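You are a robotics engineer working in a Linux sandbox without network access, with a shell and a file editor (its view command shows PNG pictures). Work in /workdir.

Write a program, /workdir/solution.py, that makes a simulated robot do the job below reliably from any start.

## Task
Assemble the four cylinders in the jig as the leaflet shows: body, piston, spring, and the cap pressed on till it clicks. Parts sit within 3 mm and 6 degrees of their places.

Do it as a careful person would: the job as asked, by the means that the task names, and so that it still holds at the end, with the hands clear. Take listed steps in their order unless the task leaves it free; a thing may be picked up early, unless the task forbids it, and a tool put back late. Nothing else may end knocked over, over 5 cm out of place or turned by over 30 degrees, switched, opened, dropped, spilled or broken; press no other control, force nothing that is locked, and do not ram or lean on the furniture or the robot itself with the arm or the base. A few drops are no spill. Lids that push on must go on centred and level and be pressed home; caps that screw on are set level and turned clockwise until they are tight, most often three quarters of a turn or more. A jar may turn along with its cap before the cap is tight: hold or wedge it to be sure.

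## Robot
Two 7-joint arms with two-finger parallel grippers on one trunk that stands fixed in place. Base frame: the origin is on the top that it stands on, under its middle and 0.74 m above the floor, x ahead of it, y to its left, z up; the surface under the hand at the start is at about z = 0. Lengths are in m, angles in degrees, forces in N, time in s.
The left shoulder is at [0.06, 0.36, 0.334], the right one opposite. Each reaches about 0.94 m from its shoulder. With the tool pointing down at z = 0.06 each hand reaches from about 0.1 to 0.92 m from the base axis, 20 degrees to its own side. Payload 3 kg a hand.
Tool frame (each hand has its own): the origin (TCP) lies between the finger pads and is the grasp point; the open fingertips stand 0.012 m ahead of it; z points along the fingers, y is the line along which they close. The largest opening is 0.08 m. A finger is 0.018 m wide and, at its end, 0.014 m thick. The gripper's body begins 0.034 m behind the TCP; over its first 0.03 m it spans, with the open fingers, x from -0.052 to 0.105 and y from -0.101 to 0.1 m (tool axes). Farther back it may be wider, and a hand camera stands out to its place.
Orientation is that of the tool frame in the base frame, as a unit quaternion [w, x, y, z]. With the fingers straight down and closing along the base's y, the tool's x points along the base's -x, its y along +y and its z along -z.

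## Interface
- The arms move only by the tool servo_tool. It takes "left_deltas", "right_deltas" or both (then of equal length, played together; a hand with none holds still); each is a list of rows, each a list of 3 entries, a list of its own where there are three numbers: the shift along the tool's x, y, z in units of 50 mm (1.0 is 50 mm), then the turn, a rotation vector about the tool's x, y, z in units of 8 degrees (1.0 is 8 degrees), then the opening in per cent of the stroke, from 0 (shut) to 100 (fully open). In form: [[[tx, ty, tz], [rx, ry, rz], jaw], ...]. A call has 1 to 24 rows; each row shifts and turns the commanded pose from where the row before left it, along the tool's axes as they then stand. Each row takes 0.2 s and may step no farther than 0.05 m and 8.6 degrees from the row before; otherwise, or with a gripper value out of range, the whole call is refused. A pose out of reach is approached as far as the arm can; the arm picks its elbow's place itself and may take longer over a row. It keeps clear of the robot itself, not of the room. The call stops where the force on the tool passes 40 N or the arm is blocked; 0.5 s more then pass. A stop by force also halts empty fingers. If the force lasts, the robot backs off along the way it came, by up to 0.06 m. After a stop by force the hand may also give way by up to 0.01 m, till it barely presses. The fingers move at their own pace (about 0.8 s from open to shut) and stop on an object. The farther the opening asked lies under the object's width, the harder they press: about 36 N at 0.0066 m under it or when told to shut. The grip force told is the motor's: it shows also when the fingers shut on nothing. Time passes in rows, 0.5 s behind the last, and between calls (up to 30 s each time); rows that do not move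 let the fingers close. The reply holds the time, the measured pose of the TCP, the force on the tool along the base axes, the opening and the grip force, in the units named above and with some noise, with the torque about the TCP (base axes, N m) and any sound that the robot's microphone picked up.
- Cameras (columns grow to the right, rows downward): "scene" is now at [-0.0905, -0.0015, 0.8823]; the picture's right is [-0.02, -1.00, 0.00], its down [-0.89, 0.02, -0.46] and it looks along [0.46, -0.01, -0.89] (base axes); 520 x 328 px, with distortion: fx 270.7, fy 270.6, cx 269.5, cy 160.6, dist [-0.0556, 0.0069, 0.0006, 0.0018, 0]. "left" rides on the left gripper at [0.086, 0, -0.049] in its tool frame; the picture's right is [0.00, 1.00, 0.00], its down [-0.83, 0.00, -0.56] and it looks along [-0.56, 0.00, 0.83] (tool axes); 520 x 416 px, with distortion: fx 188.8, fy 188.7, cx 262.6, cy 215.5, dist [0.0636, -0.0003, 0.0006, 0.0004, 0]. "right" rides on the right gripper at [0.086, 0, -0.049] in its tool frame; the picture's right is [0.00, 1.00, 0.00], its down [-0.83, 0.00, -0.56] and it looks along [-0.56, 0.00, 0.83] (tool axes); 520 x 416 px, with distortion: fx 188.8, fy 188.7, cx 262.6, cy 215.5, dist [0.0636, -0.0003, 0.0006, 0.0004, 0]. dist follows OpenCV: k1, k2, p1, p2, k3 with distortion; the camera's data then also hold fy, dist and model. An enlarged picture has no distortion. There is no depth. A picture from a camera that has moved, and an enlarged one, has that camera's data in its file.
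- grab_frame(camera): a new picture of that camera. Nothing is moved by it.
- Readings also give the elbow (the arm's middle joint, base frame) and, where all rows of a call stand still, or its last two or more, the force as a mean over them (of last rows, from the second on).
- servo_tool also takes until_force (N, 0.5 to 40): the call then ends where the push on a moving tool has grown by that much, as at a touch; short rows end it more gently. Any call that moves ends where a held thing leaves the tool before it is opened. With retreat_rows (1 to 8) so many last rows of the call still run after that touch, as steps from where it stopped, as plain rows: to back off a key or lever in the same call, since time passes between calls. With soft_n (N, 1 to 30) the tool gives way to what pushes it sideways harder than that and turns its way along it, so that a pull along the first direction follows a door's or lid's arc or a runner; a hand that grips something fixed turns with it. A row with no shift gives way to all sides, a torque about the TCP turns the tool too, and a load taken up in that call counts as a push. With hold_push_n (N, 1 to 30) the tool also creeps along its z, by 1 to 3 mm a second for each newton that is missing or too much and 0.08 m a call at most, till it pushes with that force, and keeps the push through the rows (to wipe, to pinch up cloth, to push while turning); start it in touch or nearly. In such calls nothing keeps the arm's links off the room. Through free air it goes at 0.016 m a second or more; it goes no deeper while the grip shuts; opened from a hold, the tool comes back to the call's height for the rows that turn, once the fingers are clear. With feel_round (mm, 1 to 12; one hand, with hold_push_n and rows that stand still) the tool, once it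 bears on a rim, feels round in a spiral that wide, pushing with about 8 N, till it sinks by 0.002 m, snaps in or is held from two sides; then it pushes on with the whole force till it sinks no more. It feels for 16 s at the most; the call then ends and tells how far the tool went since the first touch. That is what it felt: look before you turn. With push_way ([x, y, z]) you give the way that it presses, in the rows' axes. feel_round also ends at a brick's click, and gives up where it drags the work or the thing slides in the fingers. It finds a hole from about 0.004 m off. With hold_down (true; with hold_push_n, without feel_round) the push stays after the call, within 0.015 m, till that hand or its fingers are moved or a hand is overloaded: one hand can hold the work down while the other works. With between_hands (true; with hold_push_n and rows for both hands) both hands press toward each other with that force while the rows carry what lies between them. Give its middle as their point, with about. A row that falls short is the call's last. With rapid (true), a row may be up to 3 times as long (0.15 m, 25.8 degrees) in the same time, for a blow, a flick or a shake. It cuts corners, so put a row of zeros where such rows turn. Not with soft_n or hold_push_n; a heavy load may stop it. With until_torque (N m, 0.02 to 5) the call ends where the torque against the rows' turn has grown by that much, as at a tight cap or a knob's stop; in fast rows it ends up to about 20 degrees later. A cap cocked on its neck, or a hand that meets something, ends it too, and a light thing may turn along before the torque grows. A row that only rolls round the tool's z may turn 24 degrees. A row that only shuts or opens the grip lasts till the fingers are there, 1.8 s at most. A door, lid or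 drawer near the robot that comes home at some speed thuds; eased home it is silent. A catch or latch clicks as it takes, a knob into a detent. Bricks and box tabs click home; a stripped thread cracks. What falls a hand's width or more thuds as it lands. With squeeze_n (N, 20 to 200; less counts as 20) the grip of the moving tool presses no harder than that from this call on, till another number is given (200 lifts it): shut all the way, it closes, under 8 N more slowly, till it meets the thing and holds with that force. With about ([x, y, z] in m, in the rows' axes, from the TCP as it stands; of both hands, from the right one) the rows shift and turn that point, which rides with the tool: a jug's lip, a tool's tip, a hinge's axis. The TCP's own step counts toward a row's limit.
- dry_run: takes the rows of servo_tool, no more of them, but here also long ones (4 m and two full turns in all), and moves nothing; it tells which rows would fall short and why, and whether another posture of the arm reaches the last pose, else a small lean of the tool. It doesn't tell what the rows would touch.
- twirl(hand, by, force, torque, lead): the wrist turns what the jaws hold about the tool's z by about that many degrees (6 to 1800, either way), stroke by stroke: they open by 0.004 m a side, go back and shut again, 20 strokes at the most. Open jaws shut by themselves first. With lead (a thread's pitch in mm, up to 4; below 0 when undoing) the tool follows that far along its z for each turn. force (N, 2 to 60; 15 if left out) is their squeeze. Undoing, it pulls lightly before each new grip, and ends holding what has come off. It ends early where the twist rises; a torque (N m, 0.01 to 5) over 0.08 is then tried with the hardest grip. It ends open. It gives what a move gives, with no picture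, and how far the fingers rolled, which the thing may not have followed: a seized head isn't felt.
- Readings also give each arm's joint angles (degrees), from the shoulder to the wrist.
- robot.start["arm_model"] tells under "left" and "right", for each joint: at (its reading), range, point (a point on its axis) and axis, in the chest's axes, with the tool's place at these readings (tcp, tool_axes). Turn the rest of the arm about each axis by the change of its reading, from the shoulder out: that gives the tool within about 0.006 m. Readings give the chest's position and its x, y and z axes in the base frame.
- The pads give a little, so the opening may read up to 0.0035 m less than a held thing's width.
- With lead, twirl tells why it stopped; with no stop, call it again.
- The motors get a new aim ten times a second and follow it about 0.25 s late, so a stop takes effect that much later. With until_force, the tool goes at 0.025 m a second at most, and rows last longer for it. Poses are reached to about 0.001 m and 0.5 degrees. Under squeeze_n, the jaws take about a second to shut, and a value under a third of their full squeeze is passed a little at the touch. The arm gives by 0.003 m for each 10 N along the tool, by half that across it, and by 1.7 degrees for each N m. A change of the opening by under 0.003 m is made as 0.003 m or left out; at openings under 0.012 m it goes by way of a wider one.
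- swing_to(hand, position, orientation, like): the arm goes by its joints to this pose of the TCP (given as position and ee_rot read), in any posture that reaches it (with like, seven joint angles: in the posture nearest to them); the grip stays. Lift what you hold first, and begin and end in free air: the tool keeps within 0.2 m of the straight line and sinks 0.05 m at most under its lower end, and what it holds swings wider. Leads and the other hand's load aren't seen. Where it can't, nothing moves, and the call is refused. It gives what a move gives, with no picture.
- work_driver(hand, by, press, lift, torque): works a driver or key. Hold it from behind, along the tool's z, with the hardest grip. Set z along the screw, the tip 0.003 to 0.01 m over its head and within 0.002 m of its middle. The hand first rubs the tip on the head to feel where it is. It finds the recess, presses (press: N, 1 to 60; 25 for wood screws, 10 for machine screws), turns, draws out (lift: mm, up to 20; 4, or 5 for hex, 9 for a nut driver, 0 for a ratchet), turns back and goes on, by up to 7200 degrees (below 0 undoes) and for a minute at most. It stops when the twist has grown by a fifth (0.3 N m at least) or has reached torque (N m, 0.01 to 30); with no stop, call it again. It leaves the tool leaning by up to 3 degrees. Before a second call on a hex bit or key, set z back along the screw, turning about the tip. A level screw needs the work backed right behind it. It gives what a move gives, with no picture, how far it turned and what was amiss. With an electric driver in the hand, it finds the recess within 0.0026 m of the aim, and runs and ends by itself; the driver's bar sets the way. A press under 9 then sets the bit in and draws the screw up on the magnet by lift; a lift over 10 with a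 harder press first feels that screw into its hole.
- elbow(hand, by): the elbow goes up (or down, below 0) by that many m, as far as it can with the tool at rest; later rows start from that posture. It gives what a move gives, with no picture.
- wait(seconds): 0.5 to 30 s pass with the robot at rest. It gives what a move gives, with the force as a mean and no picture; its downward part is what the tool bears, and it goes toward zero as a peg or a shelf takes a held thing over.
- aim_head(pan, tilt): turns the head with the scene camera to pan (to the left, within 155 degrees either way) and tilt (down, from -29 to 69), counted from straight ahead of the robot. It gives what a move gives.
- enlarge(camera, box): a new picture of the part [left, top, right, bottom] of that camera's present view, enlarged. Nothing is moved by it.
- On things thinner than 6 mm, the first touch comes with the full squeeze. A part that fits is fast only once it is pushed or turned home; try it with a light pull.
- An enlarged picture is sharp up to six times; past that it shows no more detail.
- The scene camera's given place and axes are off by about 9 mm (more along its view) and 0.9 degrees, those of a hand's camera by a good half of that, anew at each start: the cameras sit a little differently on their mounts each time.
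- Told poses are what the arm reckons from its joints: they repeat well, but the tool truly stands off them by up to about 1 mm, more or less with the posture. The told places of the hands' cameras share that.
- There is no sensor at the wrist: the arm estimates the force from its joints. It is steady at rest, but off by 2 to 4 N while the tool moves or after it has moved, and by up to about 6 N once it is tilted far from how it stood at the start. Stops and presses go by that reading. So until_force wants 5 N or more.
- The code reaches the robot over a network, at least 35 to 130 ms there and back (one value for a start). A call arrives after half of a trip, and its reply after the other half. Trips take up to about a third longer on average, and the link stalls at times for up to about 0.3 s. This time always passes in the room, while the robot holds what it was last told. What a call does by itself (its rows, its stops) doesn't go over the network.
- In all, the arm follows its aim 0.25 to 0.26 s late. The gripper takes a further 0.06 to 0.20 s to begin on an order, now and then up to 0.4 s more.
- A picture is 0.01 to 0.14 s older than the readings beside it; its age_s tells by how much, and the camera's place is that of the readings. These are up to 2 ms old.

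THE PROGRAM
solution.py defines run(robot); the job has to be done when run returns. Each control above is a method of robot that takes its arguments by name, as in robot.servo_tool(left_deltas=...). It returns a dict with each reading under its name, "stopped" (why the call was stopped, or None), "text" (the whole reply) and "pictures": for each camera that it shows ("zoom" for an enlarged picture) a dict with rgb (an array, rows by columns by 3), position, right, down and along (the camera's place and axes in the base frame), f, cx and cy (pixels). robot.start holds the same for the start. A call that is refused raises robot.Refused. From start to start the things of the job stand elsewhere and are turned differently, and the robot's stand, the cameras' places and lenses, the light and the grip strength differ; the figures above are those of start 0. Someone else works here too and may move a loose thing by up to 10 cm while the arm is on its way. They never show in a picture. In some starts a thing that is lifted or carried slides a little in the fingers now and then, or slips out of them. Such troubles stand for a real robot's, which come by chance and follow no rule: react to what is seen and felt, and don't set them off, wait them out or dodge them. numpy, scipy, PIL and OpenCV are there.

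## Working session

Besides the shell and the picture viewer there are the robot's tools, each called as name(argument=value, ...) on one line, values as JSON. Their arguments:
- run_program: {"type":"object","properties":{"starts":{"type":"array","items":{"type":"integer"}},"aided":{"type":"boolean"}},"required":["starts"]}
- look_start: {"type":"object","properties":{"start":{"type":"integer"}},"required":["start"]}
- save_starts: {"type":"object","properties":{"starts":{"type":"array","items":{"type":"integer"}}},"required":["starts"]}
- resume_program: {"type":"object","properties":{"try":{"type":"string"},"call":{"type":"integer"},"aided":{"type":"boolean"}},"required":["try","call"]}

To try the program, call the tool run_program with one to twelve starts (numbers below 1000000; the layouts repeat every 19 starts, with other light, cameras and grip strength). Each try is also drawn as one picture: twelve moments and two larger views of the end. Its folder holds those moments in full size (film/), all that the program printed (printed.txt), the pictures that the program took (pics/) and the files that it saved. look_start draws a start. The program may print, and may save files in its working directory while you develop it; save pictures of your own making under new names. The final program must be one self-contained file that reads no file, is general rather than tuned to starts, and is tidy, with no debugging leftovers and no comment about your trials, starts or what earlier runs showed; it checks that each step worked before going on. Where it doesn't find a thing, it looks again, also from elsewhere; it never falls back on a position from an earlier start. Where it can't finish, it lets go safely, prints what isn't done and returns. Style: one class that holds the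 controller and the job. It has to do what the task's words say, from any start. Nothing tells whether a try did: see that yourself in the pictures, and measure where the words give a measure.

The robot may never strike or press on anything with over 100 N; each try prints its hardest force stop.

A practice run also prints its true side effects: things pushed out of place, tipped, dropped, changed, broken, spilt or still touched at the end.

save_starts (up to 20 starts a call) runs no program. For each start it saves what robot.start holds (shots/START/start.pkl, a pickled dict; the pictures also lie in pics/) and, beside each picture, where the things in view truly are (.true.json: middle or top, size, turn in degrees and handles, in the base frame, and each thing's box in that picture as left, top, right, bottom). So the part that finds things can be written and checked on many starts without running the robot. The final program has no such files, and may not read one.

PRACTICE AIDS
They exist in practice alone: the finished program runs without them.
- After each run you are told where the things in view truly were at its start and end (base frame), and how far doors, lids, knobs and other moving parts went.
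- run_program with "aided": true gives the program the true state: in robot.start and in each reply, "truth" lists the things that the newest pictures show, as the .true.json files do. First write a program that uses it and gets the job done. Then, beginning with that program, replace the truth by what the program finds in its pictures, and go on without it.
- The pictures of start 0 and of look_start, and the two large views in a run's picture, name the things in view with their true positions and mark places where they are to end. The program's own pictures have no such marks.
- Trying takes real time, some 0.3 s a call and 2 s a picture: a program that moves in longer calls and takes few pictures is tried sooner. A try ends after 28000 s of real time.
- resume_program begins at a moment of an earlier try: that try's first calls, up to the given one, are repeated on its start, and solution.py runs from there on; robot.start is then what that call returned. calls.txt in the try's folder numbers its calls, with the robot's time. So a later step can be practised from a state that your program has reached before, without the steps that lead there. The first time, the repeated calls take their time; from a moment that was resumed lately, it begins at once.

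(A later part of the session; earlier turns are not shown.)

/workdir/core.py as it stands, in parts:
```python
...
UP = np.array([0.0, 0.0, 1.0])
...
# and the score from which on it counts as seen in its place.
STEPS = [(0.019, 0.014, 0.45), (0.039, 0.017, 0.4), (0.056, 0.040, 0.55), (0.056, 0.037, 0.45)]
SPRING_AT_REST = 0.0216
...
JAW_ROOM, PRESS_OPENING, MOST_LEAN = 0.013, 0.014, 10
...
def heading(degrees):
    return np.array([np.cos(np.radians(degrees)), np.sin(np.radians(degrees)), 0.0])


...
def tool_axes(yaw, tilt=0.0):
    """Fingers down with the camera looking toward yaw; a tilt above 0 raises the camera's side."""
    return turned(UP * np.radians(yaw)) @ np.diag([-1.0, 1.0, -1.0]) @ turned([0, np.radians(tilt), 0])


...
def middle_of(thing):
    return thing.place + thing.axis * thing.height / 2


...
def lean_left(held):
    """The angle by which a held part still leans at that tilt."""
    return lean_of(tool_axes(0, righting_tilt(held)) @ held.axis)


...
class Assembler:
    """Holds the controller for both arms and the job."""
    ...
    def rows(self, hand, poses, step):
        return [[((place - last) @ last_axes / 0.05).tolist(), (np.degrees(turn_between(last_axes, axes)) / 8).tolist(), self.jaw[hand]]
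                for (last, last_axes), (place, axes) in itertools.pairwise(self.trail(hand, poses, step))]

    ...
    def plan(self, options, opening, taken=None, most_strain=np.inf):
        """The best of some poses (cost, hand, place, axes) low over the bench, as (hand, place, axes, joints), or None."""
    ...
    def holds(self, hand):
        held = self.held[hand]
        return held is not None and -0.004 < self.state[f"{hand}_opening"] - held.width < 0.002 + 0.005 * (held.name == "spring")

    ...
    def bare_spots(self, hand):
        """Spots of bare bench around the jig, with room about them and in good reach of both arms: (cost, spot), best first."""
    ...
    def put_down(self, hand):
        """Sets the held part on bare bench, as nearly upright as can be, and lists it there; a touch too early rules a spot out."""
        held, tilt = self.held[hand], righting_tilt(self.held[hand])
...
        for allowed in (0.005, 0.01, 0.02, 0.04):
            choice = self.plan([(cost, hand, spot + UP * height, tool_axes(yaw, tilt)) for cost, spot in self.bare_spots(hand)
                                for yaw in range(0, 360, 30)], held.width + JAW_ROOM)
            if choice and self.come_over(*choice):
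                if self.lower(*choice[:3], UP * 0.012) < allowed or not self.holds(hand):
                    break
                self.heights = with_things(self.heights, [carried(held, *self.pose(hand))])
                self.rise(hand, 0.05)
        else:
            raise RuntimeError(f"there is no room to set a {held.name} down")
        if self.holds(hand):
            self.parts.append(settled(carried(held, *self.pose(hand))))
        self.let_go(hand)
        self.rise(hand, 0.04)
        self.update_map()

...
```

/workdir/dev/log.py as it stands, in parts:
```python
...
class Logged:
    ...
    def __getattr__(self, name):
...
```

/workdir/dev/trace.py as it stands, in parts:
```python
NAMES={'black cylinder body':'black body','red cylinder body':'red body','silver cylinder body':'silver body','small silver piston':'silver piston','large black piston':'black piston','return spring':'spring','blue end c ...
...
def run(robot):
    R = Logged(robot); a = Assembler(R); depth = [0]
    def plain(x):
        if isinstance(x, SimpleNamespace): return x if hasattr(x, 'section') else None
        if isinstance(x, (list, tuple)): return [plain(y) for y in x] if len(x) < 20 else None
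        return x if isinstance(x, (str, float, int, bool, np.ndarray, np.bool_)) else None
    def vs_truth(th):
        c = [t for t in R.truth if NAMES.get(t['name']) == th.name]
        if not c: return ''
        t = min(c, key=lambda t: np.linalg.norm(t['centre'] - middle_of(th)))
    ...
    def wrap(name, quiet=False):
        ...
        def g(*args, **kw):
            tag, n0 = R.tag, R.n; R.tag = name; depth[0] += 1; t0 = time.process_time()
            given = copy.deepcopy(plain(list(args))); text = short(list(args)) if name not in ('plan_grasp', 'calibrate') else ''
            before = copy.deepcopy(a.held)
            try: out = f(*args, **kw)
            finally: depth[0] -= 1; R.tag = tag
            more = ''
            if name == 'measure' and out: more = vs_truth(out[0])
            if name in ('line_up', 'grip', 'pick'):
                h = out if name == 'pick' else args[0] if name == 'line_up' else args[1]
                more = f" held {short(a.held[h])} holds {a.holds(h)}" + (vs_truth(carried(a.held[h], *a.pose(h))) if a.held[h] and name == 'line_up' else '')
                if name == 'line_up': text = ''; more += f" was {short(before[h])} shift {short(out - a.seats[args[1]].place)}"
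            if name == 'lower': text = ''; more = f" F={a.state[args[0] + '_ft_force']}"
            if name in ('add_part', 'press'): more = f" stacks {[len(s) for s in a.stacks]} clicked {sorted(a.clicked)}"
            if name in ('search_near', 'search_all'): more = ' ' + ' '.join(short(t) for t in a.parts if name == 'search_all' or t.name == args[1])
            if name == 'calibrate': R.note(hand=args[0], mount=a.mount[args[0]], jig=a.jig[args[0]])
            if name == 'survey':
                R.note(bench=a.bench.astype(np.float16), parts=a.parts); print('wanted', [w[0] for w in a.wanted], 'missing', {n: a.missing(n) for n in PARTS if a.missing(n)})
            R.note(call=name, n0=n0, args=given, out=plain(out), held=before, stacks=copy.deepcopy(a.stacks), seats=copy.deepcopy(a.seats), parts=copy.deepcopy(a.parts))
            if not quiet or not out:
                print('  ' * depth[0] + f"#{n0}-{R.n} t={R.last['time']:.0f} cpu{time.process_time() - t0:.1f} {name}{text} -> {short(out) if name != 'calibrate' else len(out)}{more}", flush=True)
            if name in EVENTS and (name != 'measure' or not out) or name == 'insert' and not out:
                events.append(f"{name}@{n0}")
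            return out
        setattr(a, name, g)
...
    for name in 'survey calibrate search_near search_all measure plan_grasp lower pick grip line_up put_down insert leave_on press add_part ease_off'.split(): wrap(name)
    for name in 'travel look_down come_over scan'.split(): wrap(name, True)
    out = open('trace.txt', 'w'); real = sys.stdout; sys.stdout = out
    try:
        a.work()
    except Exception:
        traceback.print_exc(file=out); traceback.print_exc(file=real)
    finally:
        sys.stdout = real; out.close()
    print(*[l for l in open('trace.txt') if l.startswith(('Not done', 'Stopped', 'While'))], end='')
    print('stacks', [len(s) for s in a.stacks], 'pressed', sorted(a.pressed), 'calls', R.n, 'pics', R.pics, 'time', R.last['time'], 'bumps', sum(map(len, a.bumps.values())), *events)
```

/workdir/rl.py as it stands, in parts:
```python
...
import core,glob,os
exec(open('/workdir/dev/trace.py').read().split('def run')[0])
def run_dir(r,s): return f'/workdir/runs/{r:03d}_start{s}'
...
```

```bash
cd /workdir && cat > sub.py <<'EOF'
def sub(p,*pairs):
    p='/workdir/src/'+p if '/' not in p else p
    s=open(p).read()
    for a,b in pairs:
        assert s.count(a)==1,(p,a,s.count(a)); s=s.replace(a,b)
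    open(p,'w').write(s)
def between(p,a,b,new):
    p='/workdir/src/'+p if '/' not in p else p
    s=open(p).read(); i=s.index(a); j=s.index(b,i) if b else len(s)
    open(p,'w').write(s[:i]+new+s[j:])
EOF
python3 - <<'EOF'
from sub import *
sub('00_head.py',("(0.039, 0.017, 0.4)","(0.039, 0.017, 0.45)"))
sub('60_handle.py',
('''        """Sets the held part on bare bench, as nearly upright as can be, and lists it there; a touch too early rules a spot out."""
''','''        """Sets the held part on bare bench, as nearly upright as can be, and lists it there; a touch too early rules a spot out.

        One that stays toppled is laid a new way each time, so that the next grasp has another chance.
        """
'''),
("""        for allowed in (0.005, 0.01, 0.02, 0.04):
            choice = self.plan([(cost, hand, spot + UP * height, tool_axes(yaw, tilt)) for cost, spot in self.bare_spots(hand)
                                for yaw in range(0, 360, 30)], held.width + JAW_ROOM)
""","""        liked = heading(self.chance.uniform(0, 360)) * 4 * (lean_left(held) > 45)
        for allowed in (0.005, 0.01, 0.02, 0.04):
            choice = self.plan([(cost - liked @ heading(yaw), hand, spot + UP * height, tool_axes(yaw, tilt))
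                                for cost, spot in self.bare_spots(hand) for yaw in range(0, 360, 30)], held.width + JAW_ROOM)
"""))
s=open('dev/trace.py').read()
s=s.replace("    R = Logged(robot); a = Assembler(R); depth = [0]","    R = (Slipping if SLIP else Logged)(robot); a = Assembler(R); R.a = a; depth = [0]")
s=s.replace("put_down insert leave_on press","put_down insert leave_on search_seats press").replace("if name in ('add_part', 'press')","if name in ('add_part', 'press', 'search_seats')")
s=s.replace("    print('stacks',","    for e in getattr(R, 'slips', []): print('  slip', *e)\n    print('stacks',")
s="SLIP = 0\n"+s
open('dev/trace.py','w').write(s)
open('dev/log.py','a').write('''

class Slipping(Logged):
    """Fault injection: opens the fingers at a random moment of some carries."""
    def __init__(self, robot):
        super().__init__(robot); self.slips = []; self.due = None; self.was = False; self.watch = None; self.count = {}
        self.rng = np.random.default_rng(int(abs(robot.start['left_position'][0]) * 1e4) + SLIP)

    def look(self, name, kw):
        r = Logged.__getattr__(self, name)(**kw)
        if self.watch and r.get('truth'):
            name, p, before, e = self.watch
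            c = [t for t in r['truth'] if NAMES.get(t['name']) == name and np.linalg.norm(np.array(t['centre'])[:2] - p[:2]) < 0.25
                 and all(np.linalg.norm(np.array(t['centre']) - b) > 0.008 for b in before)]
            if c:
                t = min(c, key=lambda t: np.linalg.norm(np.array(t['centre'])[:2] - p[:2]))
                e += ['->', np.round(np.array(t['centre']) * 1e3).astype(int).tolist(), 'tilt', t['tilt']]; self.watch = None
        return r

    def enlarge(self, **kw): return self.look('enlarge', kw)

    def servo_tool(self, **kw):
        real = Logged.__getattr__(self, 'servo_tool'); a = self.a
        h = 'left' if 'left_deltas' in kw else 'right'; rows = kw[h + '_deltas']
        holding = a.holds(h) and a.jaw[h] == 0 and 'squeeze_n' not in kw
        if holding and not self.was:
            name = a.held[h].name; key = (name, sum(map(len, a.stacks)))
            self.due = self.last['time'] + self.rng.uniform(0.5, 8) if self.rng.random() < 0.6 and key not in self.count and self.tag == 'grip' else None
            self.count[key] = 1
        self.was = holding
        ends = self.last['time'] + np.cumsum([max(0.2, np.linalg.norm(r[0]) * 2 * ('until_force' in kw)) for r in rows])
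        if not holding or self.due is None or ends[-1] + 0.9 < self.due or 'hold_push_n' in kw:
            return real(**kw)
        k = min(int(np.searchsorted(ends, self.due)), len(rows) - 1); k = k if ends[k] > self.due else int(self.rng.integers(len(rows)))
        self.due = None; held = a.held[h]; wide = (held.width + 0.006) / 0.0008
        new = rows[:k] + [[r[0], r[1], wide] for r in rows[k:k + 3]]
        real(**dict(kw, **{h + '_deltas': new}))
        r = dict(real(**{h + '_deltas': [[[0, 0, 0], [0, 0, 0], 0]] * 2}))
        r['stopped'] = 'the held thing left the tool'; p = np.array(r[h + '_position'])
        e = [f'#{self.n}', held.name, self.tag, np.round(p * 1e3).astype(int).tolist()]; self.slips.append(e)
        self.watch = (held.name, p, [middle_of(t) for t in a.parts + sum(a.stacks, [])], e); print('SLIP', *e)
        return r
''')
EOF
cat > build.sh <<'EOF'
#!/bin/bash
cd /workdir; cat src/*.py > core.py
if [ -n "$1" ]; then cat core.py dev/log.py dev/$1.py > solution.py; else cp core.py solution.py; fi
if [ -n "$2" ]; then sed -i "s/^SLIP = 0/SLIP = $2/" solution.py; fi
python3 -m py_compile solution.py
EOF
./build.sh trace 1; (python3 t75.py "red body" 90 1 2 14 > v/k1.txt 2>&1 &  python3 t75.py "silver piston" 103 0 1 30 > v/k2.txt 2>&1; python3 t75.py "black body" 180 0 3 10 >> v/k1.txt 2>&1; wait); cut -c1-170 v/k1.txt; grep -v "OK 2" v/k2.txt | cut -c1-170
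```

```text
15 [265.7, 299.5, 0.0] 94 OK 2 leans [37, 0] tilts ['r0', 'r55', 'r15', 'r15'] [] [] 4s
3 [358.2, -265.5, 0.0] 236 OK 2 leans [25, 0] tilts ['r-10', 'r55', 'l0', 'l0'] [] [] 4s
4 [499.4, 158.4, 0.0] 227 OK 2 leans [22, 0] tilts ['l42', 'l-32', 'l-10', 'l-10'] [] [] 6s
7 [227.5, -127.7, 0.0] 140 OK 2 leans [18, 0] tilts ['l-20', 'l52', 'l15', 'l15'] [] [] 5s
18 [484.9, -40.3, 0.0] 114 OK 2 leans [24, 0] tilts ['r42', 'r-29', 'r0', 'r0'] [] [] 3s
10 [197.2, -197.4, 0.0] 249 OK 2 leans [37, 0] tilts ['l0', 'l55', 'l15', 'l15'] [] [] 4s
18 [471.2, 106.0, 0.0] 72 OK 4 leans [65, 47, 17, 0] tilts ['l30', 'l55', 'l15', 'l58', 'l-20', 'l53', 'l15', 'l15'] [] [] 10s
4 [473.1, 109.8, 0.0] 157 OK 2 leans [23, 0] tilts ['r-20', 'r53', 'r15', 'r15'] [] [] 4s
15 [244.1, 290.5, 0.0] 30 OK 3 leans [125, 17, 0] tilts ['r30', 'r-25', 'l-20', 'l53', 'l30', 'l30'] [] [] 15s
16 [194.4, -16.4, 0.0] 209 OK 3 leans [111, 19, 0] tilts ['r-20', 'r49', 'r42', 'r-28', 'r15', 'r15'] [] [] 8s
11 [217.1, 243.8, 0.0] 172 OK 3 leans [111, 17, 0] tilts ['r-20', 'r49', 'l-20', 'l53', 'r0', 'r0'] [] [] 8s
3 [172.3, 124.4, 0.0] 278 OK 3 leans [111, 17, 0] tilts ['r-20', 'r49', 'r-20', 'r53', 'r15', 'r15'] [] [] 7s
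2 [207.5, -287.9, 0.0] 163 FAIL 6 leans [] tilts [] [] ['search:silver piston', 'search:silver piston', 'search:silver piston', 'search:silver piston', 'search:silver pis
1 [448.5, 208.6, 0.0] 53 OK 3 leans [88, 47, 0] tilts ['r30', 'r46', 'l0', 'l58', 'r0', 'r0'] [] [] 8s
6 [190.6, 328.5, 0.0] 68 FAIL 6 leans [] tilts [] [] ['search:silver piston', 'search:silver piston', 'search:silver piston', 'search:silver piston', 'search:silver pisto
12 [468.7, -138.5, 0.0] 310 OK 4 leans [76, 76, 39, 0] tilts ['l0', 'l-28', 'l0', 'l-28', 'l0', 'l64', 'l0', 'l0'] [] [] 7s
```

```bash
cd /workdir && wc -l src/*.py && cat build.sh && cat dev/log.py && cat dev/trace.py && cat tr.sh
```

```text
  101 src/00_head.py
  197 src/10_geom.py
  103 src/12_map.py
  172 src/14_shapes.py
   44 src/15_fit.py
  174 src/16_find.py
   80 src/17_grasp.py
  179 src/20_motion.py
  160 src/30_travel.py
   61 src/40_calib.py
   98 src/50_search.py
  261 src/60_handle.py
   58 src/70_job.py
 1688 total
#!/bin/bash
cd /workdir; cat src/*.py > core.py
if [ -n "$1" ]; then cat core.py dev/log.py dev/$1.py > solution.py; else cp core.py solution.py; fi
if [ -n "$2" ]; then sed -i "s/^SLIP = 0/SLIP = $2/" solution.py; fi
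python3 -m py_compile solution.py


import copy, pickle, sys, time, traceback
np.set_printoptions(precision=4, suppress=True, linewidth=200)


class Logged:
    def __init__(self, robot):
        self._r = robot; self.start = robot.start; self.Refused = robot.Refused
        self.tag = ''; self.last = robot.start; self.n = 0; self.truth = []; self.out = open('log.pkl', 'wb'); self.verbose = False
        self.t0 = time.time(); self.pics = 0

    def note(self, **kw):
        pickle.dump(dict(note=True, n=self.n, **kw), self.out); self.out.flush()

    def __getattr__(self, name):
        def call(**kw):
            self.n += 1
            try:
                r = getattr(self._r, name)(**kw)
            except self.Refused as e:
                print(f'  #{self.n} {name} REFUSED {e}'); raise
            if name == 'dry_run':
                return r
            if r.get('truth') is not None and r.get('pictures'):
                self.truth = r['truth']
            if 'left_position' in r:
                self.last = r
                pickle.dump(dict(reply=True, n=self.n, what=name, state={a: b for a, b in r.items() if a not in ('pictures', 'arm_model', 'truth')}), self.out)
                extra = [l for l in r['text'].split('\n') if not l.startswith(('left', 'right', 'chest', 'head', 'time', 'truth', 'stops so far', 'hardest press'))]
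                h = kw.get('hand') or ('left' if 'left_deltas' in kw else 'right')
                if r['stopped'] or extra or self.verbose:
                    print(f'  #{self.n} {name} t={r["time"]} {h} p={r[h+"_position"]} F={r[h+"_ft_force"]} op={r[h+"_opening"]}/{r[h+"_grip_force"]} q={np.round(r[h+"_joint angles"])} stop={str(r["stopped"])[:70]} {[e[:200] for e in extra if not e.startswith("stopped in row")]}')
            for k, p in (r.get('pictures') or {}).items():
                self.pics += 1
                p = dict(p); p['rgb'] = cv2.imencode('.png', np.asarray(p['rgb']))[1]
                pickle.dump(dict(n=self.n, tag=self.tag, cam=kw.get('camera'), box=kw.get('box'), pic=p, truth=r.get('truth'),
                                 state={a: b for a, b in self.last.items() if a not in ('pictures', 'text', 'arm_model', 'truth')}), self.out)
                self.out.flush()
            return r
        return call


class Slipping(Logged):
    """Fault injection: opens the fingers at a random moment of some carries."""
    def __init__(self, robot):
        super().__init__(robot); self.slips = []; self.due = None; self.was = False; self.watch = None; self.count = {}
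        self.rng = np.random.default_rng(int(abs(robot.start['left_position'][0]) * 1e4) + SLIP)

    def look(self, name, kw):
        r = Logged.__getattr__(self, name)(**kw)
        if self.watch and r.get('truth'):
            name, p, before, e = self.watch
            c = [t for t in r['truth'] if NAMES.get(t['name']) == name and np.linalg.norm(np.array(t['centre'])[:2] - p[:2]) < 0.25
                 and all(np.linalg.norm(np.array(t['centre']) - b) > 0.008 for b in before)]
            if c:
                t = min(c, key=lambda t: np.linalg.norm(np.array(t['centre'])[:2] - p[:2]))
                e += ['->', np.round(np.array(t['centre']) * 1e3).astype(int).tolist(), 'tilt', t['tilt']]; self.watch = None
        return r

    def enlarge(self, **kw): return self.look('enlarge', kw)

    def servo_tool(self, **kw):
        real = Logged.__getattr__(self, 'servo_tool'); a = self.a
        h = 'left' if 'left_deltas' in kw else 'right'; rows = kw[h + '_deltas']
        holding = a.holds(h) and a.jaw[h] == 0 and 'squeeze_n' not in kw
        if holding and not self.was:
            name = a.held[h].name; key = (name, sum(map(len, a.stacks)))
            self.due = self.last['time'] + self.rng.uniform(0.5, 8) if self.rng.random() < 0.6 and key not in self.count and self.tag == 'grip' else None
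            self.count[key] = 1
        self.was = holding
        ends = self.last['time'] + np.cumsum([max(0.2, np.linalg.norm(r[0]) * 2 * ('until_force' in kw)) for r in rows])
        if not holding or self.due is None or ends[-1] + 0.9 < self.due or 'hold_push_n' in kw:
            return real(**kw)
        k = min(int(np.searchsorted(ends, self.due)), len(rows) - 1); k = k if ends[k] > self.due else int(self.rng.integers(len(rows)))
        self.due = None; held = a.held[h]; wide = (held.width + 0.006) / 0.0008
        new = rows[:k] + [[r[0], r[1], wide] for r in rows[k:k + 3]]
        real(**dict(kw, **{h + '_deltas': new}))
        r = dict(real(**{h + '_deltas': [[[0, 0, 0], [0, 0, 0], 0]] * 2}))
        r['stopped'] = 'the held thing left the tool'; p = np.array(r[h + '_position'])
        e = [f'#{self.n}', held.name, self.tag, np.round(p * 1e3).astype(int).tolist()]; self.slips.append(e)
        self.watch = (held.name, p, [middle_of(t) for t in a.parts + sum(a.stacks, [])], e); print('SLIP', *e)
        return r
SLIP = 0


NAMES={'black cylinder body':'black body','red cylinder body':'red body','silver cylinder body':'silver body','small silver piston':'silver piston','large black piston':'black piston','return spring':'spring','blue end cap':'cap'}
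def short(x):
    if isinstance(x, SimpleNamespace) and hasattr(x, 'section'):
        return f"<{x.name} {np.round(x.place*1e3,1).tolist()} ax{np.round(x.axis,2).tolist()}>"
    if isinstance(x, np.ndarray) and x.shape == (3, 3):
        return f"R(yaw {azimuth(np.cross(x[:,1],UP)):.0f} tilt {np.degrees(np.arcsin(x[2,0])):.0f})"
    if isinstance(x, np.ndarray) and x.shape == (7,): return 'q' + str(np.round(np.degrees(x)).astype(int).tolist())
    if isinstance(x, np.ndarray) and x.shape == (3,): return str(np.round(x * 1e3, 1).tolist())
    if isinstance(x, (list, tuple)): return '[' + (', '.join(map(short, x)) if len(x) < 6 else f'{len(x)} items') + ']'
    if isinstance(x, float): return f'{x:.4f}'
    return str(x)[:30]


def run(robot):
    R = (Slipping if SLIP else Logged)(robot); a = Assembler(R); R.a = a; depth = [0]
    def plain(x):
        if isinstance(x, SimpleNamespace): return x if hasattr(x, 'section') else None
        if isinstance(x, (list, tuple)): return [plain(y) for y in x] if len(x) < 20 else None
        return x if isinstance(x, (str, float, int, bool, np.ndarray, np.bool_)) else None
    def vs_truth(th):
        c = [t for t in R.truth if NAMES.get(t['name']) == th.name]
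        if not c: return ''
        t = min(c, key=lambda t: np.linalg.norm(t['centre'] - middle_of(th)))
        return f" | off truth {np.round((middle_of(th) - t['centre']) * 1e3, 1).tolist()} tilt {t['tilt']}"
    def wrap(name, quiet=False):
        f = getattr(a, name)
        def g(*args, **kw):
            tag, n0 = R.tag, R.n; R.tag = name; depth[0] += 1; t0 = time.process_time()
            given = copy.deepcopy(plain(list(args))); text = short(list(args)) if name not in ('plan_grasp', 'calibrate') else ''
            before = copy.deepcopy(a.held)
            try: out = f(*args, **kw)
            finally: depth[0] -= 1; R.tag = tag
            more = ''
            if name == 'measure' and out: more = vs_truth(out[0])
            if name in ('line_up', 'grip', 'pick'):
                h = out if name == 'pick' else args[0] if name == 'line_up' else args[1]
                more = f" held {short(a.held[h])} holds {a.holds(h)}" + (vs_truth(carried(a.held[h], *a.pose(h))) if a.held[h] and name == 'line_up' else '')
                if name == 'line_up': text = ''; more += f" was {short(before[h])} shift {short(out - a.seats[args[1]].place)}"
            if name == 'lower': text = ''; more = f" F={a.state[args[0] + '_ft_force']}"
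            if name in ('add_part', 'press', 'search_seats'): more = f" stacks {[len(s) for s in a.stacks]} clicked {sorted(a.clicked)}"
            if name in ('search_near', 'search_all'): more = ' ' + ' '.join(short(t) for t in a.parts if name == 'search_all' or t.name == args[1])
            if name == 'calibrate': R.note(hand=args[0], mount=a.mount[args[0]], jig=a.jig[args[0]])
            if name == 'survey':
                R.note(bench=a.bench.astype(np.float16), parts=a.parts); print('wanted', [w[0] for w in a.wanted], 'missing', {n: a.missing(n) for n in PARTS if a.missing(n)})
            R.note(call=name, n0=n0, args=given, out=plain(out), held=before, stacks=copy.deepcopy(a.stacks), seats=copy.deepcopy(a.seats), parts=copy.deepcopy(a.parts))
            if not quiet or not out:
                print('  ' * depth[0] + f"#{n0}-{R.n} t={R.last['time']:.0f} cpu{time.process_time() - t0:.1f} {name}{text} -> {short(out) if name != 'calibrate' else len(out)}{more}", flush=True)
            if name in EVENTS and (name != 'measure' or not out) or name == 'insert' and not out:
                events.append(f"{name}@{n0}")
            return out
        setattr(a, name, g)
    events = []; EVENTS = 'search_near search_all measure put_down ease_off'.split()
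    for name in 'survey calibrate search_near search_all measure plan_grasp lower pick grip line_up put_down insert leave_on search_seats press add_part ease_off'.split(): wrap(name)
    for name in 'travel look_down come_over scan'.split(): wrap(name, True)
    out = open('trace.txt', 'w'); real = sys.stdout; sys.stdout = out
    try:
        a.work()
    except Exception:
        traceback.print_exc(file=out); traceback.print_exc(file=real)
    finally:
        sys.stdout = real; out.close()
    print(*[l for l in open('trace.txt') if l.startswith(('Not done', 'Stopped', 'While'))], end='')
    for e in getattr(R, 'slips', []): print('  slip', *e)
    print('stacks', [len(s) for s in a.stacks], 'pressed', sorted(a.pressed), 'calls', R.n, 'pics', R.pics, 'time', R.last['time'], 'bumps', sum(map(len, a.bumps.values())), *events)
#!/bin/bash
# tr.sh run start from to
grep -v " plan\| lower\|leave_on\|servo_tool.*changed by" /workdir/runs/$(printf %03d $1)_start$2/trace.txt | awk -v a=$3 -v b=$4 '{match($0,/#[0-9]+/); n=substr($0,RSTART+1,RLENGTH-1)+0; if(n>=a&&n<=b)print}' | grep -v " pick" | sed 's/cpu[0-9.]* //; s/ax\[0.0, 0.0, 1.0\]/UP/g; s/, q\[[^]]*\]//' | cut -c1-${5:-230}
```

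```bash
cd /workdir && cat src/00_head.py src/70_job.py
```

```text
"""Assembles four pneumatic cylinders in their jig: bodies, pistons, springs, caps."""
import functools
import heapq
import itertools
import re
from types import SimpleNamespace

import cv2
import numpy as np
from scipy import ndimage
from scipy.optimize import least_squares, minimize
from scipy.spatial.transform import Rotation

HANDS = ("left", "right")
UP = np.array([0.0, 0.0, 1.0])
STROKE = 0.08
CAMERA_ON_TOOL = np.array([0.086, 0.0, -0.049])
CAMERA_AXES = Rotation.from_euler("YZ", [-34.21, 90], degrees=True).as_matrix()

# Directions in colour space; the cameras draw brightness more sharply than hue.
YELLOW = np.array([0.0, 1.0, -1.0])
GREY = np.array([0.3, 0.59, 0.11], np.float32)
EDGE_COLOURS = np.array([GREY, [0.15, -0.15, 0], [-0.075, -0.075, 0.15]]).T

# The jig, in the frame of its label strip: x toward the seats, y along their row.
STRIP_HEIGHT = 0.014
SEAT_PITCH = 0.068
SEAT_BEHIND_STRIP = 0.0365
STRIP_SIZE = (0.016, 0.250)
LABEL_SIZE = (0.011, 0.032)
PLATE_MIDDLE, PLATE_SIZE, PLATE_HEIGHT = (0.032, 0, 0), (0.083, 0.281), 0.019

# Sections of the round things as (radius, height) in mm, counterclockwise.
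BODY_OUTSIDE = [(0, 0), (20, 0.3), (20, 24.4), (19.4, 25), (15.7, 25), (14.85, 24.2)]
ROD = [(4, 4.6), (4, 36), (2.75, 39), (0, 39)]
SECTIONS = {
    "narrow body": BODY_OUTSIDE + [(14.85, 22), (12.7, 22), (11.85, 20.5), (11.85, 3), (0, 3)],
    "wide body": BODY_OUTSIDE + [(14.85, 3), (0, 3)],
    "small piston": [(0, 0), (11.5, 0.3), (11.5, 4.6)] + ROD,
    "large piston": [(0, 0), (14.5, 0.3), (14.5, 4.6)] + ROD,
    "spring": [(5.5, 0), (7, 0), (7, 14), (5.5, 14)],
    "coil": [(5.4, 0), (7, 0)],
    "cap": [(4.5, 0), (14.6, 0), (14.6, 3.1), (19.3, 3.1), (19.9, 3.7), (19.9, 11.3), (19.3, 12), (4.5, 12)],
    "seat": [(25.5, 0), (25.5, 5), (22.8, 5), (20.7, 3), (20.7, 0)]}

# The parts: section, colour, a spot on the face that shows it (radius, height), the height of the grip,
# the width there, and the tilts at which it can lie.
PARTS = {
    "black body": ("narrow body", "black", (0.0175, 0.025), 0.022, 0.040, (90, 180)),
    "red body": ("wide body", "red", (0.0175, 0.025), 0.022, 0.040, (90, 180)),
    "silver body": ("wide body", "silver", (0.0175, 0.025), 0.022, 0.040, (90, 180)),
    "cap": ("cap", "blue", (0.012, 0.012), 0.0105, 0.040, (180,)),
    "silver piston": ("small piston", "silver", (0.008, 0.0046), 0.032, 0.008, (103,)),
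    "black piston": ("large piston", "black", (0.010, 0.0046), 0.032, 0.008, (108,)),
    "spring": ("spring", "silver", (0.0062, 0.0135), 0.007, 0.014, (90,))}
COIL_PITCH, COIL_SLANT = 0.00235, 4

# The score from which on a sighting counts: in a search, and at a close look.
SEARCH_SCORE, CLOSE_SCORE = 0.45, 0.32

# Body, piston, spring and cap: the height of the part's foot where it can first touch and where it is let go,
# and the score from which on it counts as seen in its place.
STEPS = [(0.019, 0.014, 0.45), (0.039, 0.017, 0.45), (0.056, 0.040, 0.55), (0.056, 0.037, 0.45)]
SPRING_AT_REST = 0.0216

# The tilts at which the hand can work just over the bench.
TILT_RANGE = (-22, 46)

# Room (degrees) that each joint should keep from the ends of its range.
JOINT_ROOM = np.radians([20, 15, 20, 20, 18, 15, 25])
JOINT_LEAST_ROOM = np.radians([8, 8, 8, 3, 6, 6, 8])
EASY_REACH = 0.68
PARKED = np.radians([0, -32, 0, 95, 0, 117, 0])

# The strain of a posture up to which a part is fitted, and what it counts to set a part down for a new grasp instead.
MOST_STRAIN, REGRASP_COST = 3.0, 6.0

# The fingers' opening beyond a part's width, their opening for pressing a cap, and the lean at which a part still goes in.
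JAW_ROOM, PRESS_OPENING, MOST_LEAN = 0.013, 0.014, 10

# The last stretch of the way to a grasp, which runs along the fingers.
APPROACH = 0.018

# Tries for each step, and the shift and height of the stands for each new search of the whole station.
TRIES_PER_STEP = 12
SEARCH_STANDS = [(0.04, 0.3), (-0.04, 0.27), (0.08, 0.33)]

# Views of the label strip for calibrating a hand camera: roll, tilt, distance and shift of the aim.
CALIBRATION_STANDS = [(0, 30, 0.2, (0, -0.08)), (0, 20, 0.17, (0, 0.09)), (-60, 0, 0.14, (0.04, 0.05)),
                      (0, -10, 0.11, (0.04, 0)), (60, 0, 0.14, (0.02, -0.04)), (120, 0, 0.14, (0, 0.04))]

# The map of heights: its corner, its cells' size and number.
MAP_CORNER, MAP_CELL, MAP_SHAPE = np.array([-0.4, -1.1]), 0.0025, (600, 880)
FOOT_RADIUS = 0.113
STATION_HALF_WIDTH, NEAREST_WALL, WALL_BEHIND_STRIP = 0.6, 0.525, 0.485
TRAY_FLOOR, TRAY_RIM, CHUTE_FLOOR = 0.004, 0.011, 0.028
HOLDER_HEIGHT, STOCK_HEIGHT, TALLEST = 0.018, 0.056, 0.27

# The hand as boxes (low and high corner) in the tool frame: body, side block, camera, wrist.
HAND_BOXES = [((-0.022, -0.102, -0.12), (0.022, 0.102, -0.034)), ((-0.053, -0.016, -0.085), (-0.02, 0.016, -0.043)),
              ((0.07, -0.013, -0.082), (0.106, 0.013, -0.047)), ((-0.045, -0.045, -0.22), (0.045, 0.045, -0.105))]

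    # ---------------------------------------------------------------- the job

    def add_part(self, seat):
        """One try at fetching the next part for a seat and fitting it."""
        name = self.wanted[seat][len(self.stacks[seat])]
        if self.search_stands and not any(thing.name == name for thing in self.parts):
            self.search_all()
        choices = [thing for thing in self.parts if thing.name == name]
        if not choices:
            return
        missing = self.missing(name)
        hand = self.pick(min(choices, key=lambda thing: gap(thing, self.seats[seat]) + (not stands(thing))), seat)
        if self.holds(hand) and lean_left(self.held[hand]) < MOST_LEAN and self.insert(hand, seat):
            self.leave_on(hand, seat)
        elif self.holds(hand):
            self.put_down(hand)
        if self.missing(name) > missing:
            self.held[hand] = None
            self.search_seats(hand, name, self.last_seen)
            self.search_near(hand, name, self.last_seen)

    def assemble(self):
        """All bodies, then all pistons, all springs and all caps, each cap pressed home at once."""
        for step, seat in itertools.product(range(4), range(4)):
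            for _ in range(TRIES_PER_STEP):
                if len(self.stacks[seat]) == step:
                    self.add_part(seat)
                if len(self.stacks[seat]) == 4 and seat not in self.pressed:
                    self.press(seat)

    def finish(self):
        """Sets down what is still held, raises both arms and tells what is not done."""
        for hand in HANDS:
            try:
                if self.holds(hand):
                    self.put_down(hand)
                self.park(hand)
            except (RuntimeError, self.robot.Refused) as trouble:
                print(f"While clearing away: {trouble}.")
        if not self.stacks:
            print("Not done: no cylinder is assembled.")
        for seat, stack in enumerate(self.stacks):
            if seat not in self.pressed:
                lacking = ", ".join(self.wanted[seat][len(stack):]) or "its cap's click"
                print(f"Not done: cylinder {seat + 1} from the left lacks {lacking}.")

    def work(self):
        try:
            self.survey()
            self.assemble()
        except (RuntimeError, self.robot.Refused) as trouble:
            print(f"Stopped: {trouble}.")
        self.finish()


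def run(robot):
    Assembler(robot).work()
```

```bash
cd /workdir && cat src/60_handle.py
```

```text
    # ---------------------------------------------------------------- handling

    def crowding(self, place, axes, fingers):
        """A cost for how far the fingers reach into what stands about, and for how near the hand comes to it."""
        points = place + fingers @ axes.T
        into = np.clip(self.heights[map_cells(points)] - points[:, 2], 0, 0.02)
        return 500 * into.max() + 3000 * into.mean() + 400 * max(0.006 - self.tool_room(place, axes, self.hand_skin), 0)

    def plan(self, options, opening, taken=None, most_strain=np.inf):
        """The best of some poses (cost, hand, place, axes) low over the bench, as (hand, place, axes, joints), or None."""
        def fingers(place, axes):
            return finger_skin(opening, opening_for(taken, place, axes) if taken else 0.0)

        approach = APPROACH if taken else 0.0
        options = [(cost + self.crowding(place, axes, fingers(place, axes)) + 0.6 * self.is_parked(hand), hand, place, axes)
                   for cost, hand, place, axes in options]
        for hand, place, axes, joints in itertools.islice(self.easiest(options), 200):
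            if self.strain(hand, joints) < most_strain and self.arm_room(hand, joints) > 0:
                hover = self.hover_over(hand, place - approach * axes[:, 2], axes, joints)
                if hover and self.route(hand, PARKED, hover[2]):
                    return hand, place, axes, joints
        return None

    def hover_over(self, hand, place, axes, joints):
        """The lowest clear pose over this one from which there is a way up, as (place, axes, joints), or None."""
        for rise in (0.02, 0.035, 0.05, 0.07, 0.1, 0.14):
            path = self.follow(hand, joints, [(place + UP * rise, axes)])
            if path and self.is_clear(hand, path[-1:], 0.01) and self.lane(hand, path[-1], 0.15, 0):
                return place + UP * rise, axes, path[-1]
        return None

    def come_over(self, hand, place, axes, joints):
        hover = self.hover_over(hand, place, axes, joints)
        return hover is not None and self.travel(hand, *hover)

    def lower(self, hand, place, axes, stretch):
        """Goes down to a pose, feeling its way over the last stretch; returns by how much it stayed above."""
        if self.pose(hand)[0][2] < (place + stretch)[2] or self.glide(hand, place + stretch, axes, step=0.005, until_force=10):
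            self.glide(hand, place, axes, step=0.00125, until_force=6)
        return self.pose(hand)[0][2] - place[2]

    def rise(self, hand, by):
        self.glide(hand, self.pose(hand)[0] + UP * by, step=0.012)

    def holds(self, hand):
        held = self.held[hand]
        return held is not None and -0.004 < self.state[f"{hand}_opening"] - held.width < 0.002 + 0.005 * (held.name == "spring")

    def let_go(self, hand):
        self.set_jaw(hand, self.state[f"{hand}_opening"] + 0.012)
        self.held[hand] = None

    def seat_cost(self, hand, seat, tilt):
        """How awkward it is for a hand to work over a seat at this tilt; at worst it sets the part down again."""
        options = [(0, hand, self.seats[seat].place + UP * 0.04, tool_axes(yaw, tilt)) for yaw in range(0, 360, 30)]
        choice = self.plan(options, PRESS_OPENING, most_strain=MOST_STRAIN - 0.5)
        return REGRASP_COST if choice is None else self.strain(hand, choice[3])

    def plan_grasp(self, thing, seat, hands):
        """The grasp that suits both the part's place and its seat, or None; one like those that failed comes last."""
        options = []
        for (cost, place, axes, held), hand in itertools.product(grasps(thing), hands):
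            cost += self.seat_cost(hand, seat, round(righting_tilt(held))) if lean_left(held) < MOST_LEAN else REGRASP_COST
            for failed_hand, failed_place, failed_axes, _ in self.failed_grasps:
                apart, twisted = np.linalg.norm(place - failed_place), 3 - np.trace(axes.T @ failed_axes)
                cost += (failed_hand == hand and apart < 0.035) + 4 * np.exp(-(apart / 0.012) ** 2 - twisted / 0.1)
            options.append((cost, hand, place, axes))
        return self.plan(options, thing.width + JAW_ROOM, taken=thing)

    def pick(self, thing, seat):
        """Tries to take a part up, after a close look at it; returns the hand that tried.

        A part that was swept into the grasp may have tipped on the way, so it is only moved into the open.
        """
        self.parts, self.last_seen = [other for other in self.parts if other is not thing], thing.place
        self.update_map()
        choice = self.plan_grasp(thing, seat, HANDS)
        if choice is None:
            self.doubted.append(thing)
            return min(HANDS, key=self.is_parked)
        hand, _, axes, joints = choice
        self.update_map([thing])
        self.take_turn(hand)
        seen = self.measure(hand, [thing], 0.018, azimuth(-axes[:, 0]), joints)
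        self.update_map()
        exact = seen and self.plan_grasp(seen[0], seat, [hand])
        if exact:
            self.grip(seen[0], *exact)
            if self.holds(hand) and sweep_of(seen[0], *exact[1:3]) > 0.007:
                self.put_down(hand)
        else:
            self.doubted.append(thing)
        if not self.holds(hand):
            self.failed_grasps.append(exact or choice)
            self.update_map([thing])
        return hand

    def grip(self, thing, hand, place, axes, joints):
        """Shuts the fingers on a part, if they get down beside it, and lifts it."""
        approach = -APPROACH * axes[:, 2]
        self.set_jaw(hand, opening_for(thing, place, axes))
        if not self.come_over(hand, place + approach, axes, joints):
            return
        short = self.lower(hand, place, axes, approach)
        if self.state["stopped"]:
            self.rise(hand, 0.001)
        if short < 0.007:
            held = self.held[hand] = as_held(thing, *self.pose(hand))
            held.place[1] -= (held.place + held.axis * held.grip)[1]
            self.set_jaw(hand, 0, squeeze_n=30)
            if not self.holds(hand):
                self.let_go(hand)
        raised = self.pose(hand)[0] + UP * 0.014
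        self.servo(hand, self.rows(hand, [(raised, axes), (raised - 0.025 * axes[:, 2], axes)], 0.01))

    def bare_spots(self, hand):
        """Spots of bare bench around the jig, with room about them and in good reach of both arms: (cost, spot), best first."""
        room = ndimage.distance_transform_edt(self.heights < 0.001)[::8, ::8].ravel() * MAP_CELL
        spots = map_places()[::8, ::8].reshape(-1, 3)
        costs = 5 * np.linalg.norm(spots - self.pose(hand)[0], axis=1) - 80 * np.minimum(room, 0.05) + 20 * (room < 0.025)
        costs += 9 * ((spots[:, 0] < 0.15) | (spots[:, 0] > self.jig[hand][0] + 0.26))
        costs += sum(15 * np.maximum(abs(np.linalg.norm(self.outward(arm, spots), axis=1) - 0.56) - 0.18, 0) for arm in HANDS)
        return [(costs[k] - costs.min(), spots[k]) for k in np.argsort(costs)[:120:2]]

    def put_down(self, hand):
        """Sets the held part on bare bench, as nearly upright as can be, and lists it there; a touch too early rules a spot out.

        One that stays toppled is laid a new way each time, so that the next grasp has another chance.
        """
        held, tilt = self.held[hand], righting_tilt(self.held[hand])
        height = max(setting_height(held, tilt) - 0.001, lowest_tcp(tilt))
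        liked = heading(self.chance.uniform(0, 360)) * 4 * (lean_left(held) > 45)
        for allowed in (0.005, 0.01, 0.02, 0.04):
            choice = self.plan([(cost - liked @ heading(yaw), hand, spot + UP * height, tool_axes(yaw, tilt))
                                for cost, spot in self.bare_spots(hand) for yaw in range(0, 360, 30)], held.width + JAW_ROOM)
            if choice and self.come_over(*choice):
                if self.lower(*choice[:3], UP * 0.012) < allowed or not self.holds(hand):
                    break
                self.heights = with_things(self.heights, [carried(held, *self.pose(hand))])
                self.rise(hand, 0.05)
        else:
            raise RuntimeError(f"there is no room to set a {held.name} down")
        if self.holds(hand):
            self.parts.append(settled(carried(held, *self.pose(hand))))
        self.let_go(hand)
        self.rise(hand, 0.04)
        self.update_map()

    # ---------------------------------------------------------------- fitting

    def rigid_stack(self, seat):
        """What shows a clean outline on a seat."""
        return self.stacks[seat][3:] or self.stacks[seat][:2] or [self.seats[seat]]

    def locate_seat(self, hand, seat, axes, joints):
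        """Measures a seat with what stands on it, as this hand reckons; tells whether it was seen."""
        for turn in (0, 90):
            seen = self.measure(hand, self.rigid_stack(seat), 0.006, azimuth(-axes[:, 0]) + turn, joints)
            if seen is not None:
                for thing in [self.seats[seat]] + self.stacks[seat]:
                    thing.place[:2] = seen[0].place[:2]
                return True
        return False

    def line_up(self, hand, seat):
        """Looks how the held part now sits in the fingers; returns where over the seat its foot has to go.

        Across the fingers the part and the seat are taken from one picture, so that the camera's errors cancel.
        """
        place, axes = self.pose(hand)
        thing, below, across = carried(self.held[hand], place, axes), self.rigid_stack(seat), axes[:, 1]
        corners = 0.027 * box_skin(-np.ones(3), np.ones(3), 2)
        view = self.enlarge(hand, np.vstack([middle_of(thing) + corners, below[0].place + corners]))
        fitted = fit_held(view, thing, place, across)
        view.screens = [fitted or thing]
        seen = refine([view], below, np.c_[[across, np.cross(across, UP)], np.zeros((2, 3))])
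        if fitted is None or scorer([view], seen, 0.0004)()[0] < 0.35:
            return self.seats[seat].place
        self.held[hand] = in_tool(fitted, place, axes)
        return self.seats[seat].place + across * (across @ (seen[0].place - below[0].place))

    def upright_over(self, hand, spot, height, axes):
        """The tool pose, nearest to these axes, that holds its part upright with the foot at a height over a spot."""
        held = self.held[hand]
        axes = turned(np.cross(axes @ held.axis, UP)) @ axes
        return np.append(spot[:2], height) - axes @ held.place, axes

    def insert(self, hand, seat):
        """Lowers the held part into its place on a seat; tells whether it went in."""
        held, (entry, home, _) = self.held[hand], STEPS[len(self.stacks[seat])]
        poses = [self.upright_over(hand, self.seats[seat].place, home + 0.002, tool_axes(yaw, righting_tilt(held)))
                 for yaw in range(0, 360, 15)]
        choice = self.plan([(0, hand, *pose) for pose in poses], held.width + JAW_ROOM, most_strain=MOST_STRAIN)
        if choice is None:
            return False
        axes, joints = choice[2:]
        if not self.locate_seat(hand, seat, axes, joints) or not self.holds(hand):
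            return False
        if not self.come_over(hand, *self.upright_over(hand, self.seats[seat].place, entry - 0.015, axes), joints):
            return False
        depth, enough = home - 0.002 * (held.name != "spring"), (entry - home) / 2 + 0.0015
        for offset in [np.zeros(3), *0.0015 * spokes(UP, np.cross(axes[:, 1], UP), 6)[[0, 3, 1, 4, 2, 5]]]:
            if not self.holds(hand):
                return False
            place, axes = self.upright_over(hand, self.line_up(hand, seat) + offset, depth, axes)
            self.glide(hand, np.append(place[:2], self.pose(hand)[0][2]), axes)
            if self.lower(hand, place, axes, UP * (entry - home + 0.006)) > enough and "body" in held.name and self.holds(hand):
                self.stay(hand, hold_push_n=10, feel_round=4, push_way=(-UP @ axes).tolist())
            if self.pose(hand)[0][2] - place[2] < enough:
                return self.holds(hand)
            self.rise(hand, 0.008)
        self.rise(hand, 0.03)
        return False

    def confirm(self, hand, seat):
        """Counts a seat's next part as fitted if the hand, which is over the seat, sees it in its place."""
        stack = self.stacks[seat]
        name, (_, home, score) = self.wanted[seat][len(stack)], STEPS[len(stack)]
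        thing = make_thing(name, np.append(self.seats[seat].place[:2], SPRING_AT_REST if name == "spring" else home))
        self.update_map([thing])
        (place, axes), region = self.pose(hand), middle_of(thing) + 0.033 * box_skin(-np.ones(3), np.ones(3), 2)
        for turn in (0, 60, -60):
            there = not turn or self.go_to_best([(0, hand, place, turned(UP * np.radians(turn)) @ axes)])
            if there and presence(self.enlarge(hand, region), thing, stack[:2]) > score:
                stack.append(thing)
                return

    def leave_on(self, hand, seat):
        self.last_seen = self.seats[seat].place
        self.let_go(hand)
        self.rise(hand, 0.04)
        self.confirm(hand, seat)

    def search_seats(self, hand, name, point):
        """Looks whether a part that was lost near a seat has fallen into its place."""
        self.set_jaw(hand, STROKE)
        for seat in np.argsort([np.linalg.norm((seat.place - point)[:2]) for seat in self.seats]):
            place, due = self.seats[seat].place, self.wanted[seat][len(self.stacks[seat]):][:1]
            if self.missing(name) > 0 and due == [name] and np.linalg.norm((place - point)[:2]) < 0.1:
                if self.go_to_best([(0, hand, place + UP * 0.086, tool_axes(yaw)) for yaw in range(0, 360, 30)]):
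                    self.confirm(hand, seat)

    def press(self, seat):
        """Presses a cap on with the fingertips on both sides of the rod, gently at first, till it clicks."""
        cap, above = self.stacks[seat][-1], UP * (self.stacks[seat][-1].height + 0.025)
        choice = self.plan([(0, hand, cap.place + above, tool_axes(yaw)) for hand in HANDS for yaw in range(0, 360, 15)], PRESS_OPENING)
        if choice is None:
            return
        hand, _, axes, joints = choice
        self.take_turn(hand)
        self.set_jaw(hand, PRESS_OPENING)
        if not self.locate_seat(hand, seat, axes, joints) or not self.come_over(hand, cap.place + above, axes, joints):
            return
        if self.lower(hand, cap.place + above - UP * 0.016, axes, UP * 0.007) < 0.008:
            for _ in range(10):
                if self.state[f"{hand}_ft_force"][2] > (20 if seat in self.clicked else 31):
                    break
                self.glide(hand, self.pose(hand)[0] - UP * 0.0015)
            self.pressed |= self.clicked & {seat}
        self.rise(hand, 0.04)
```

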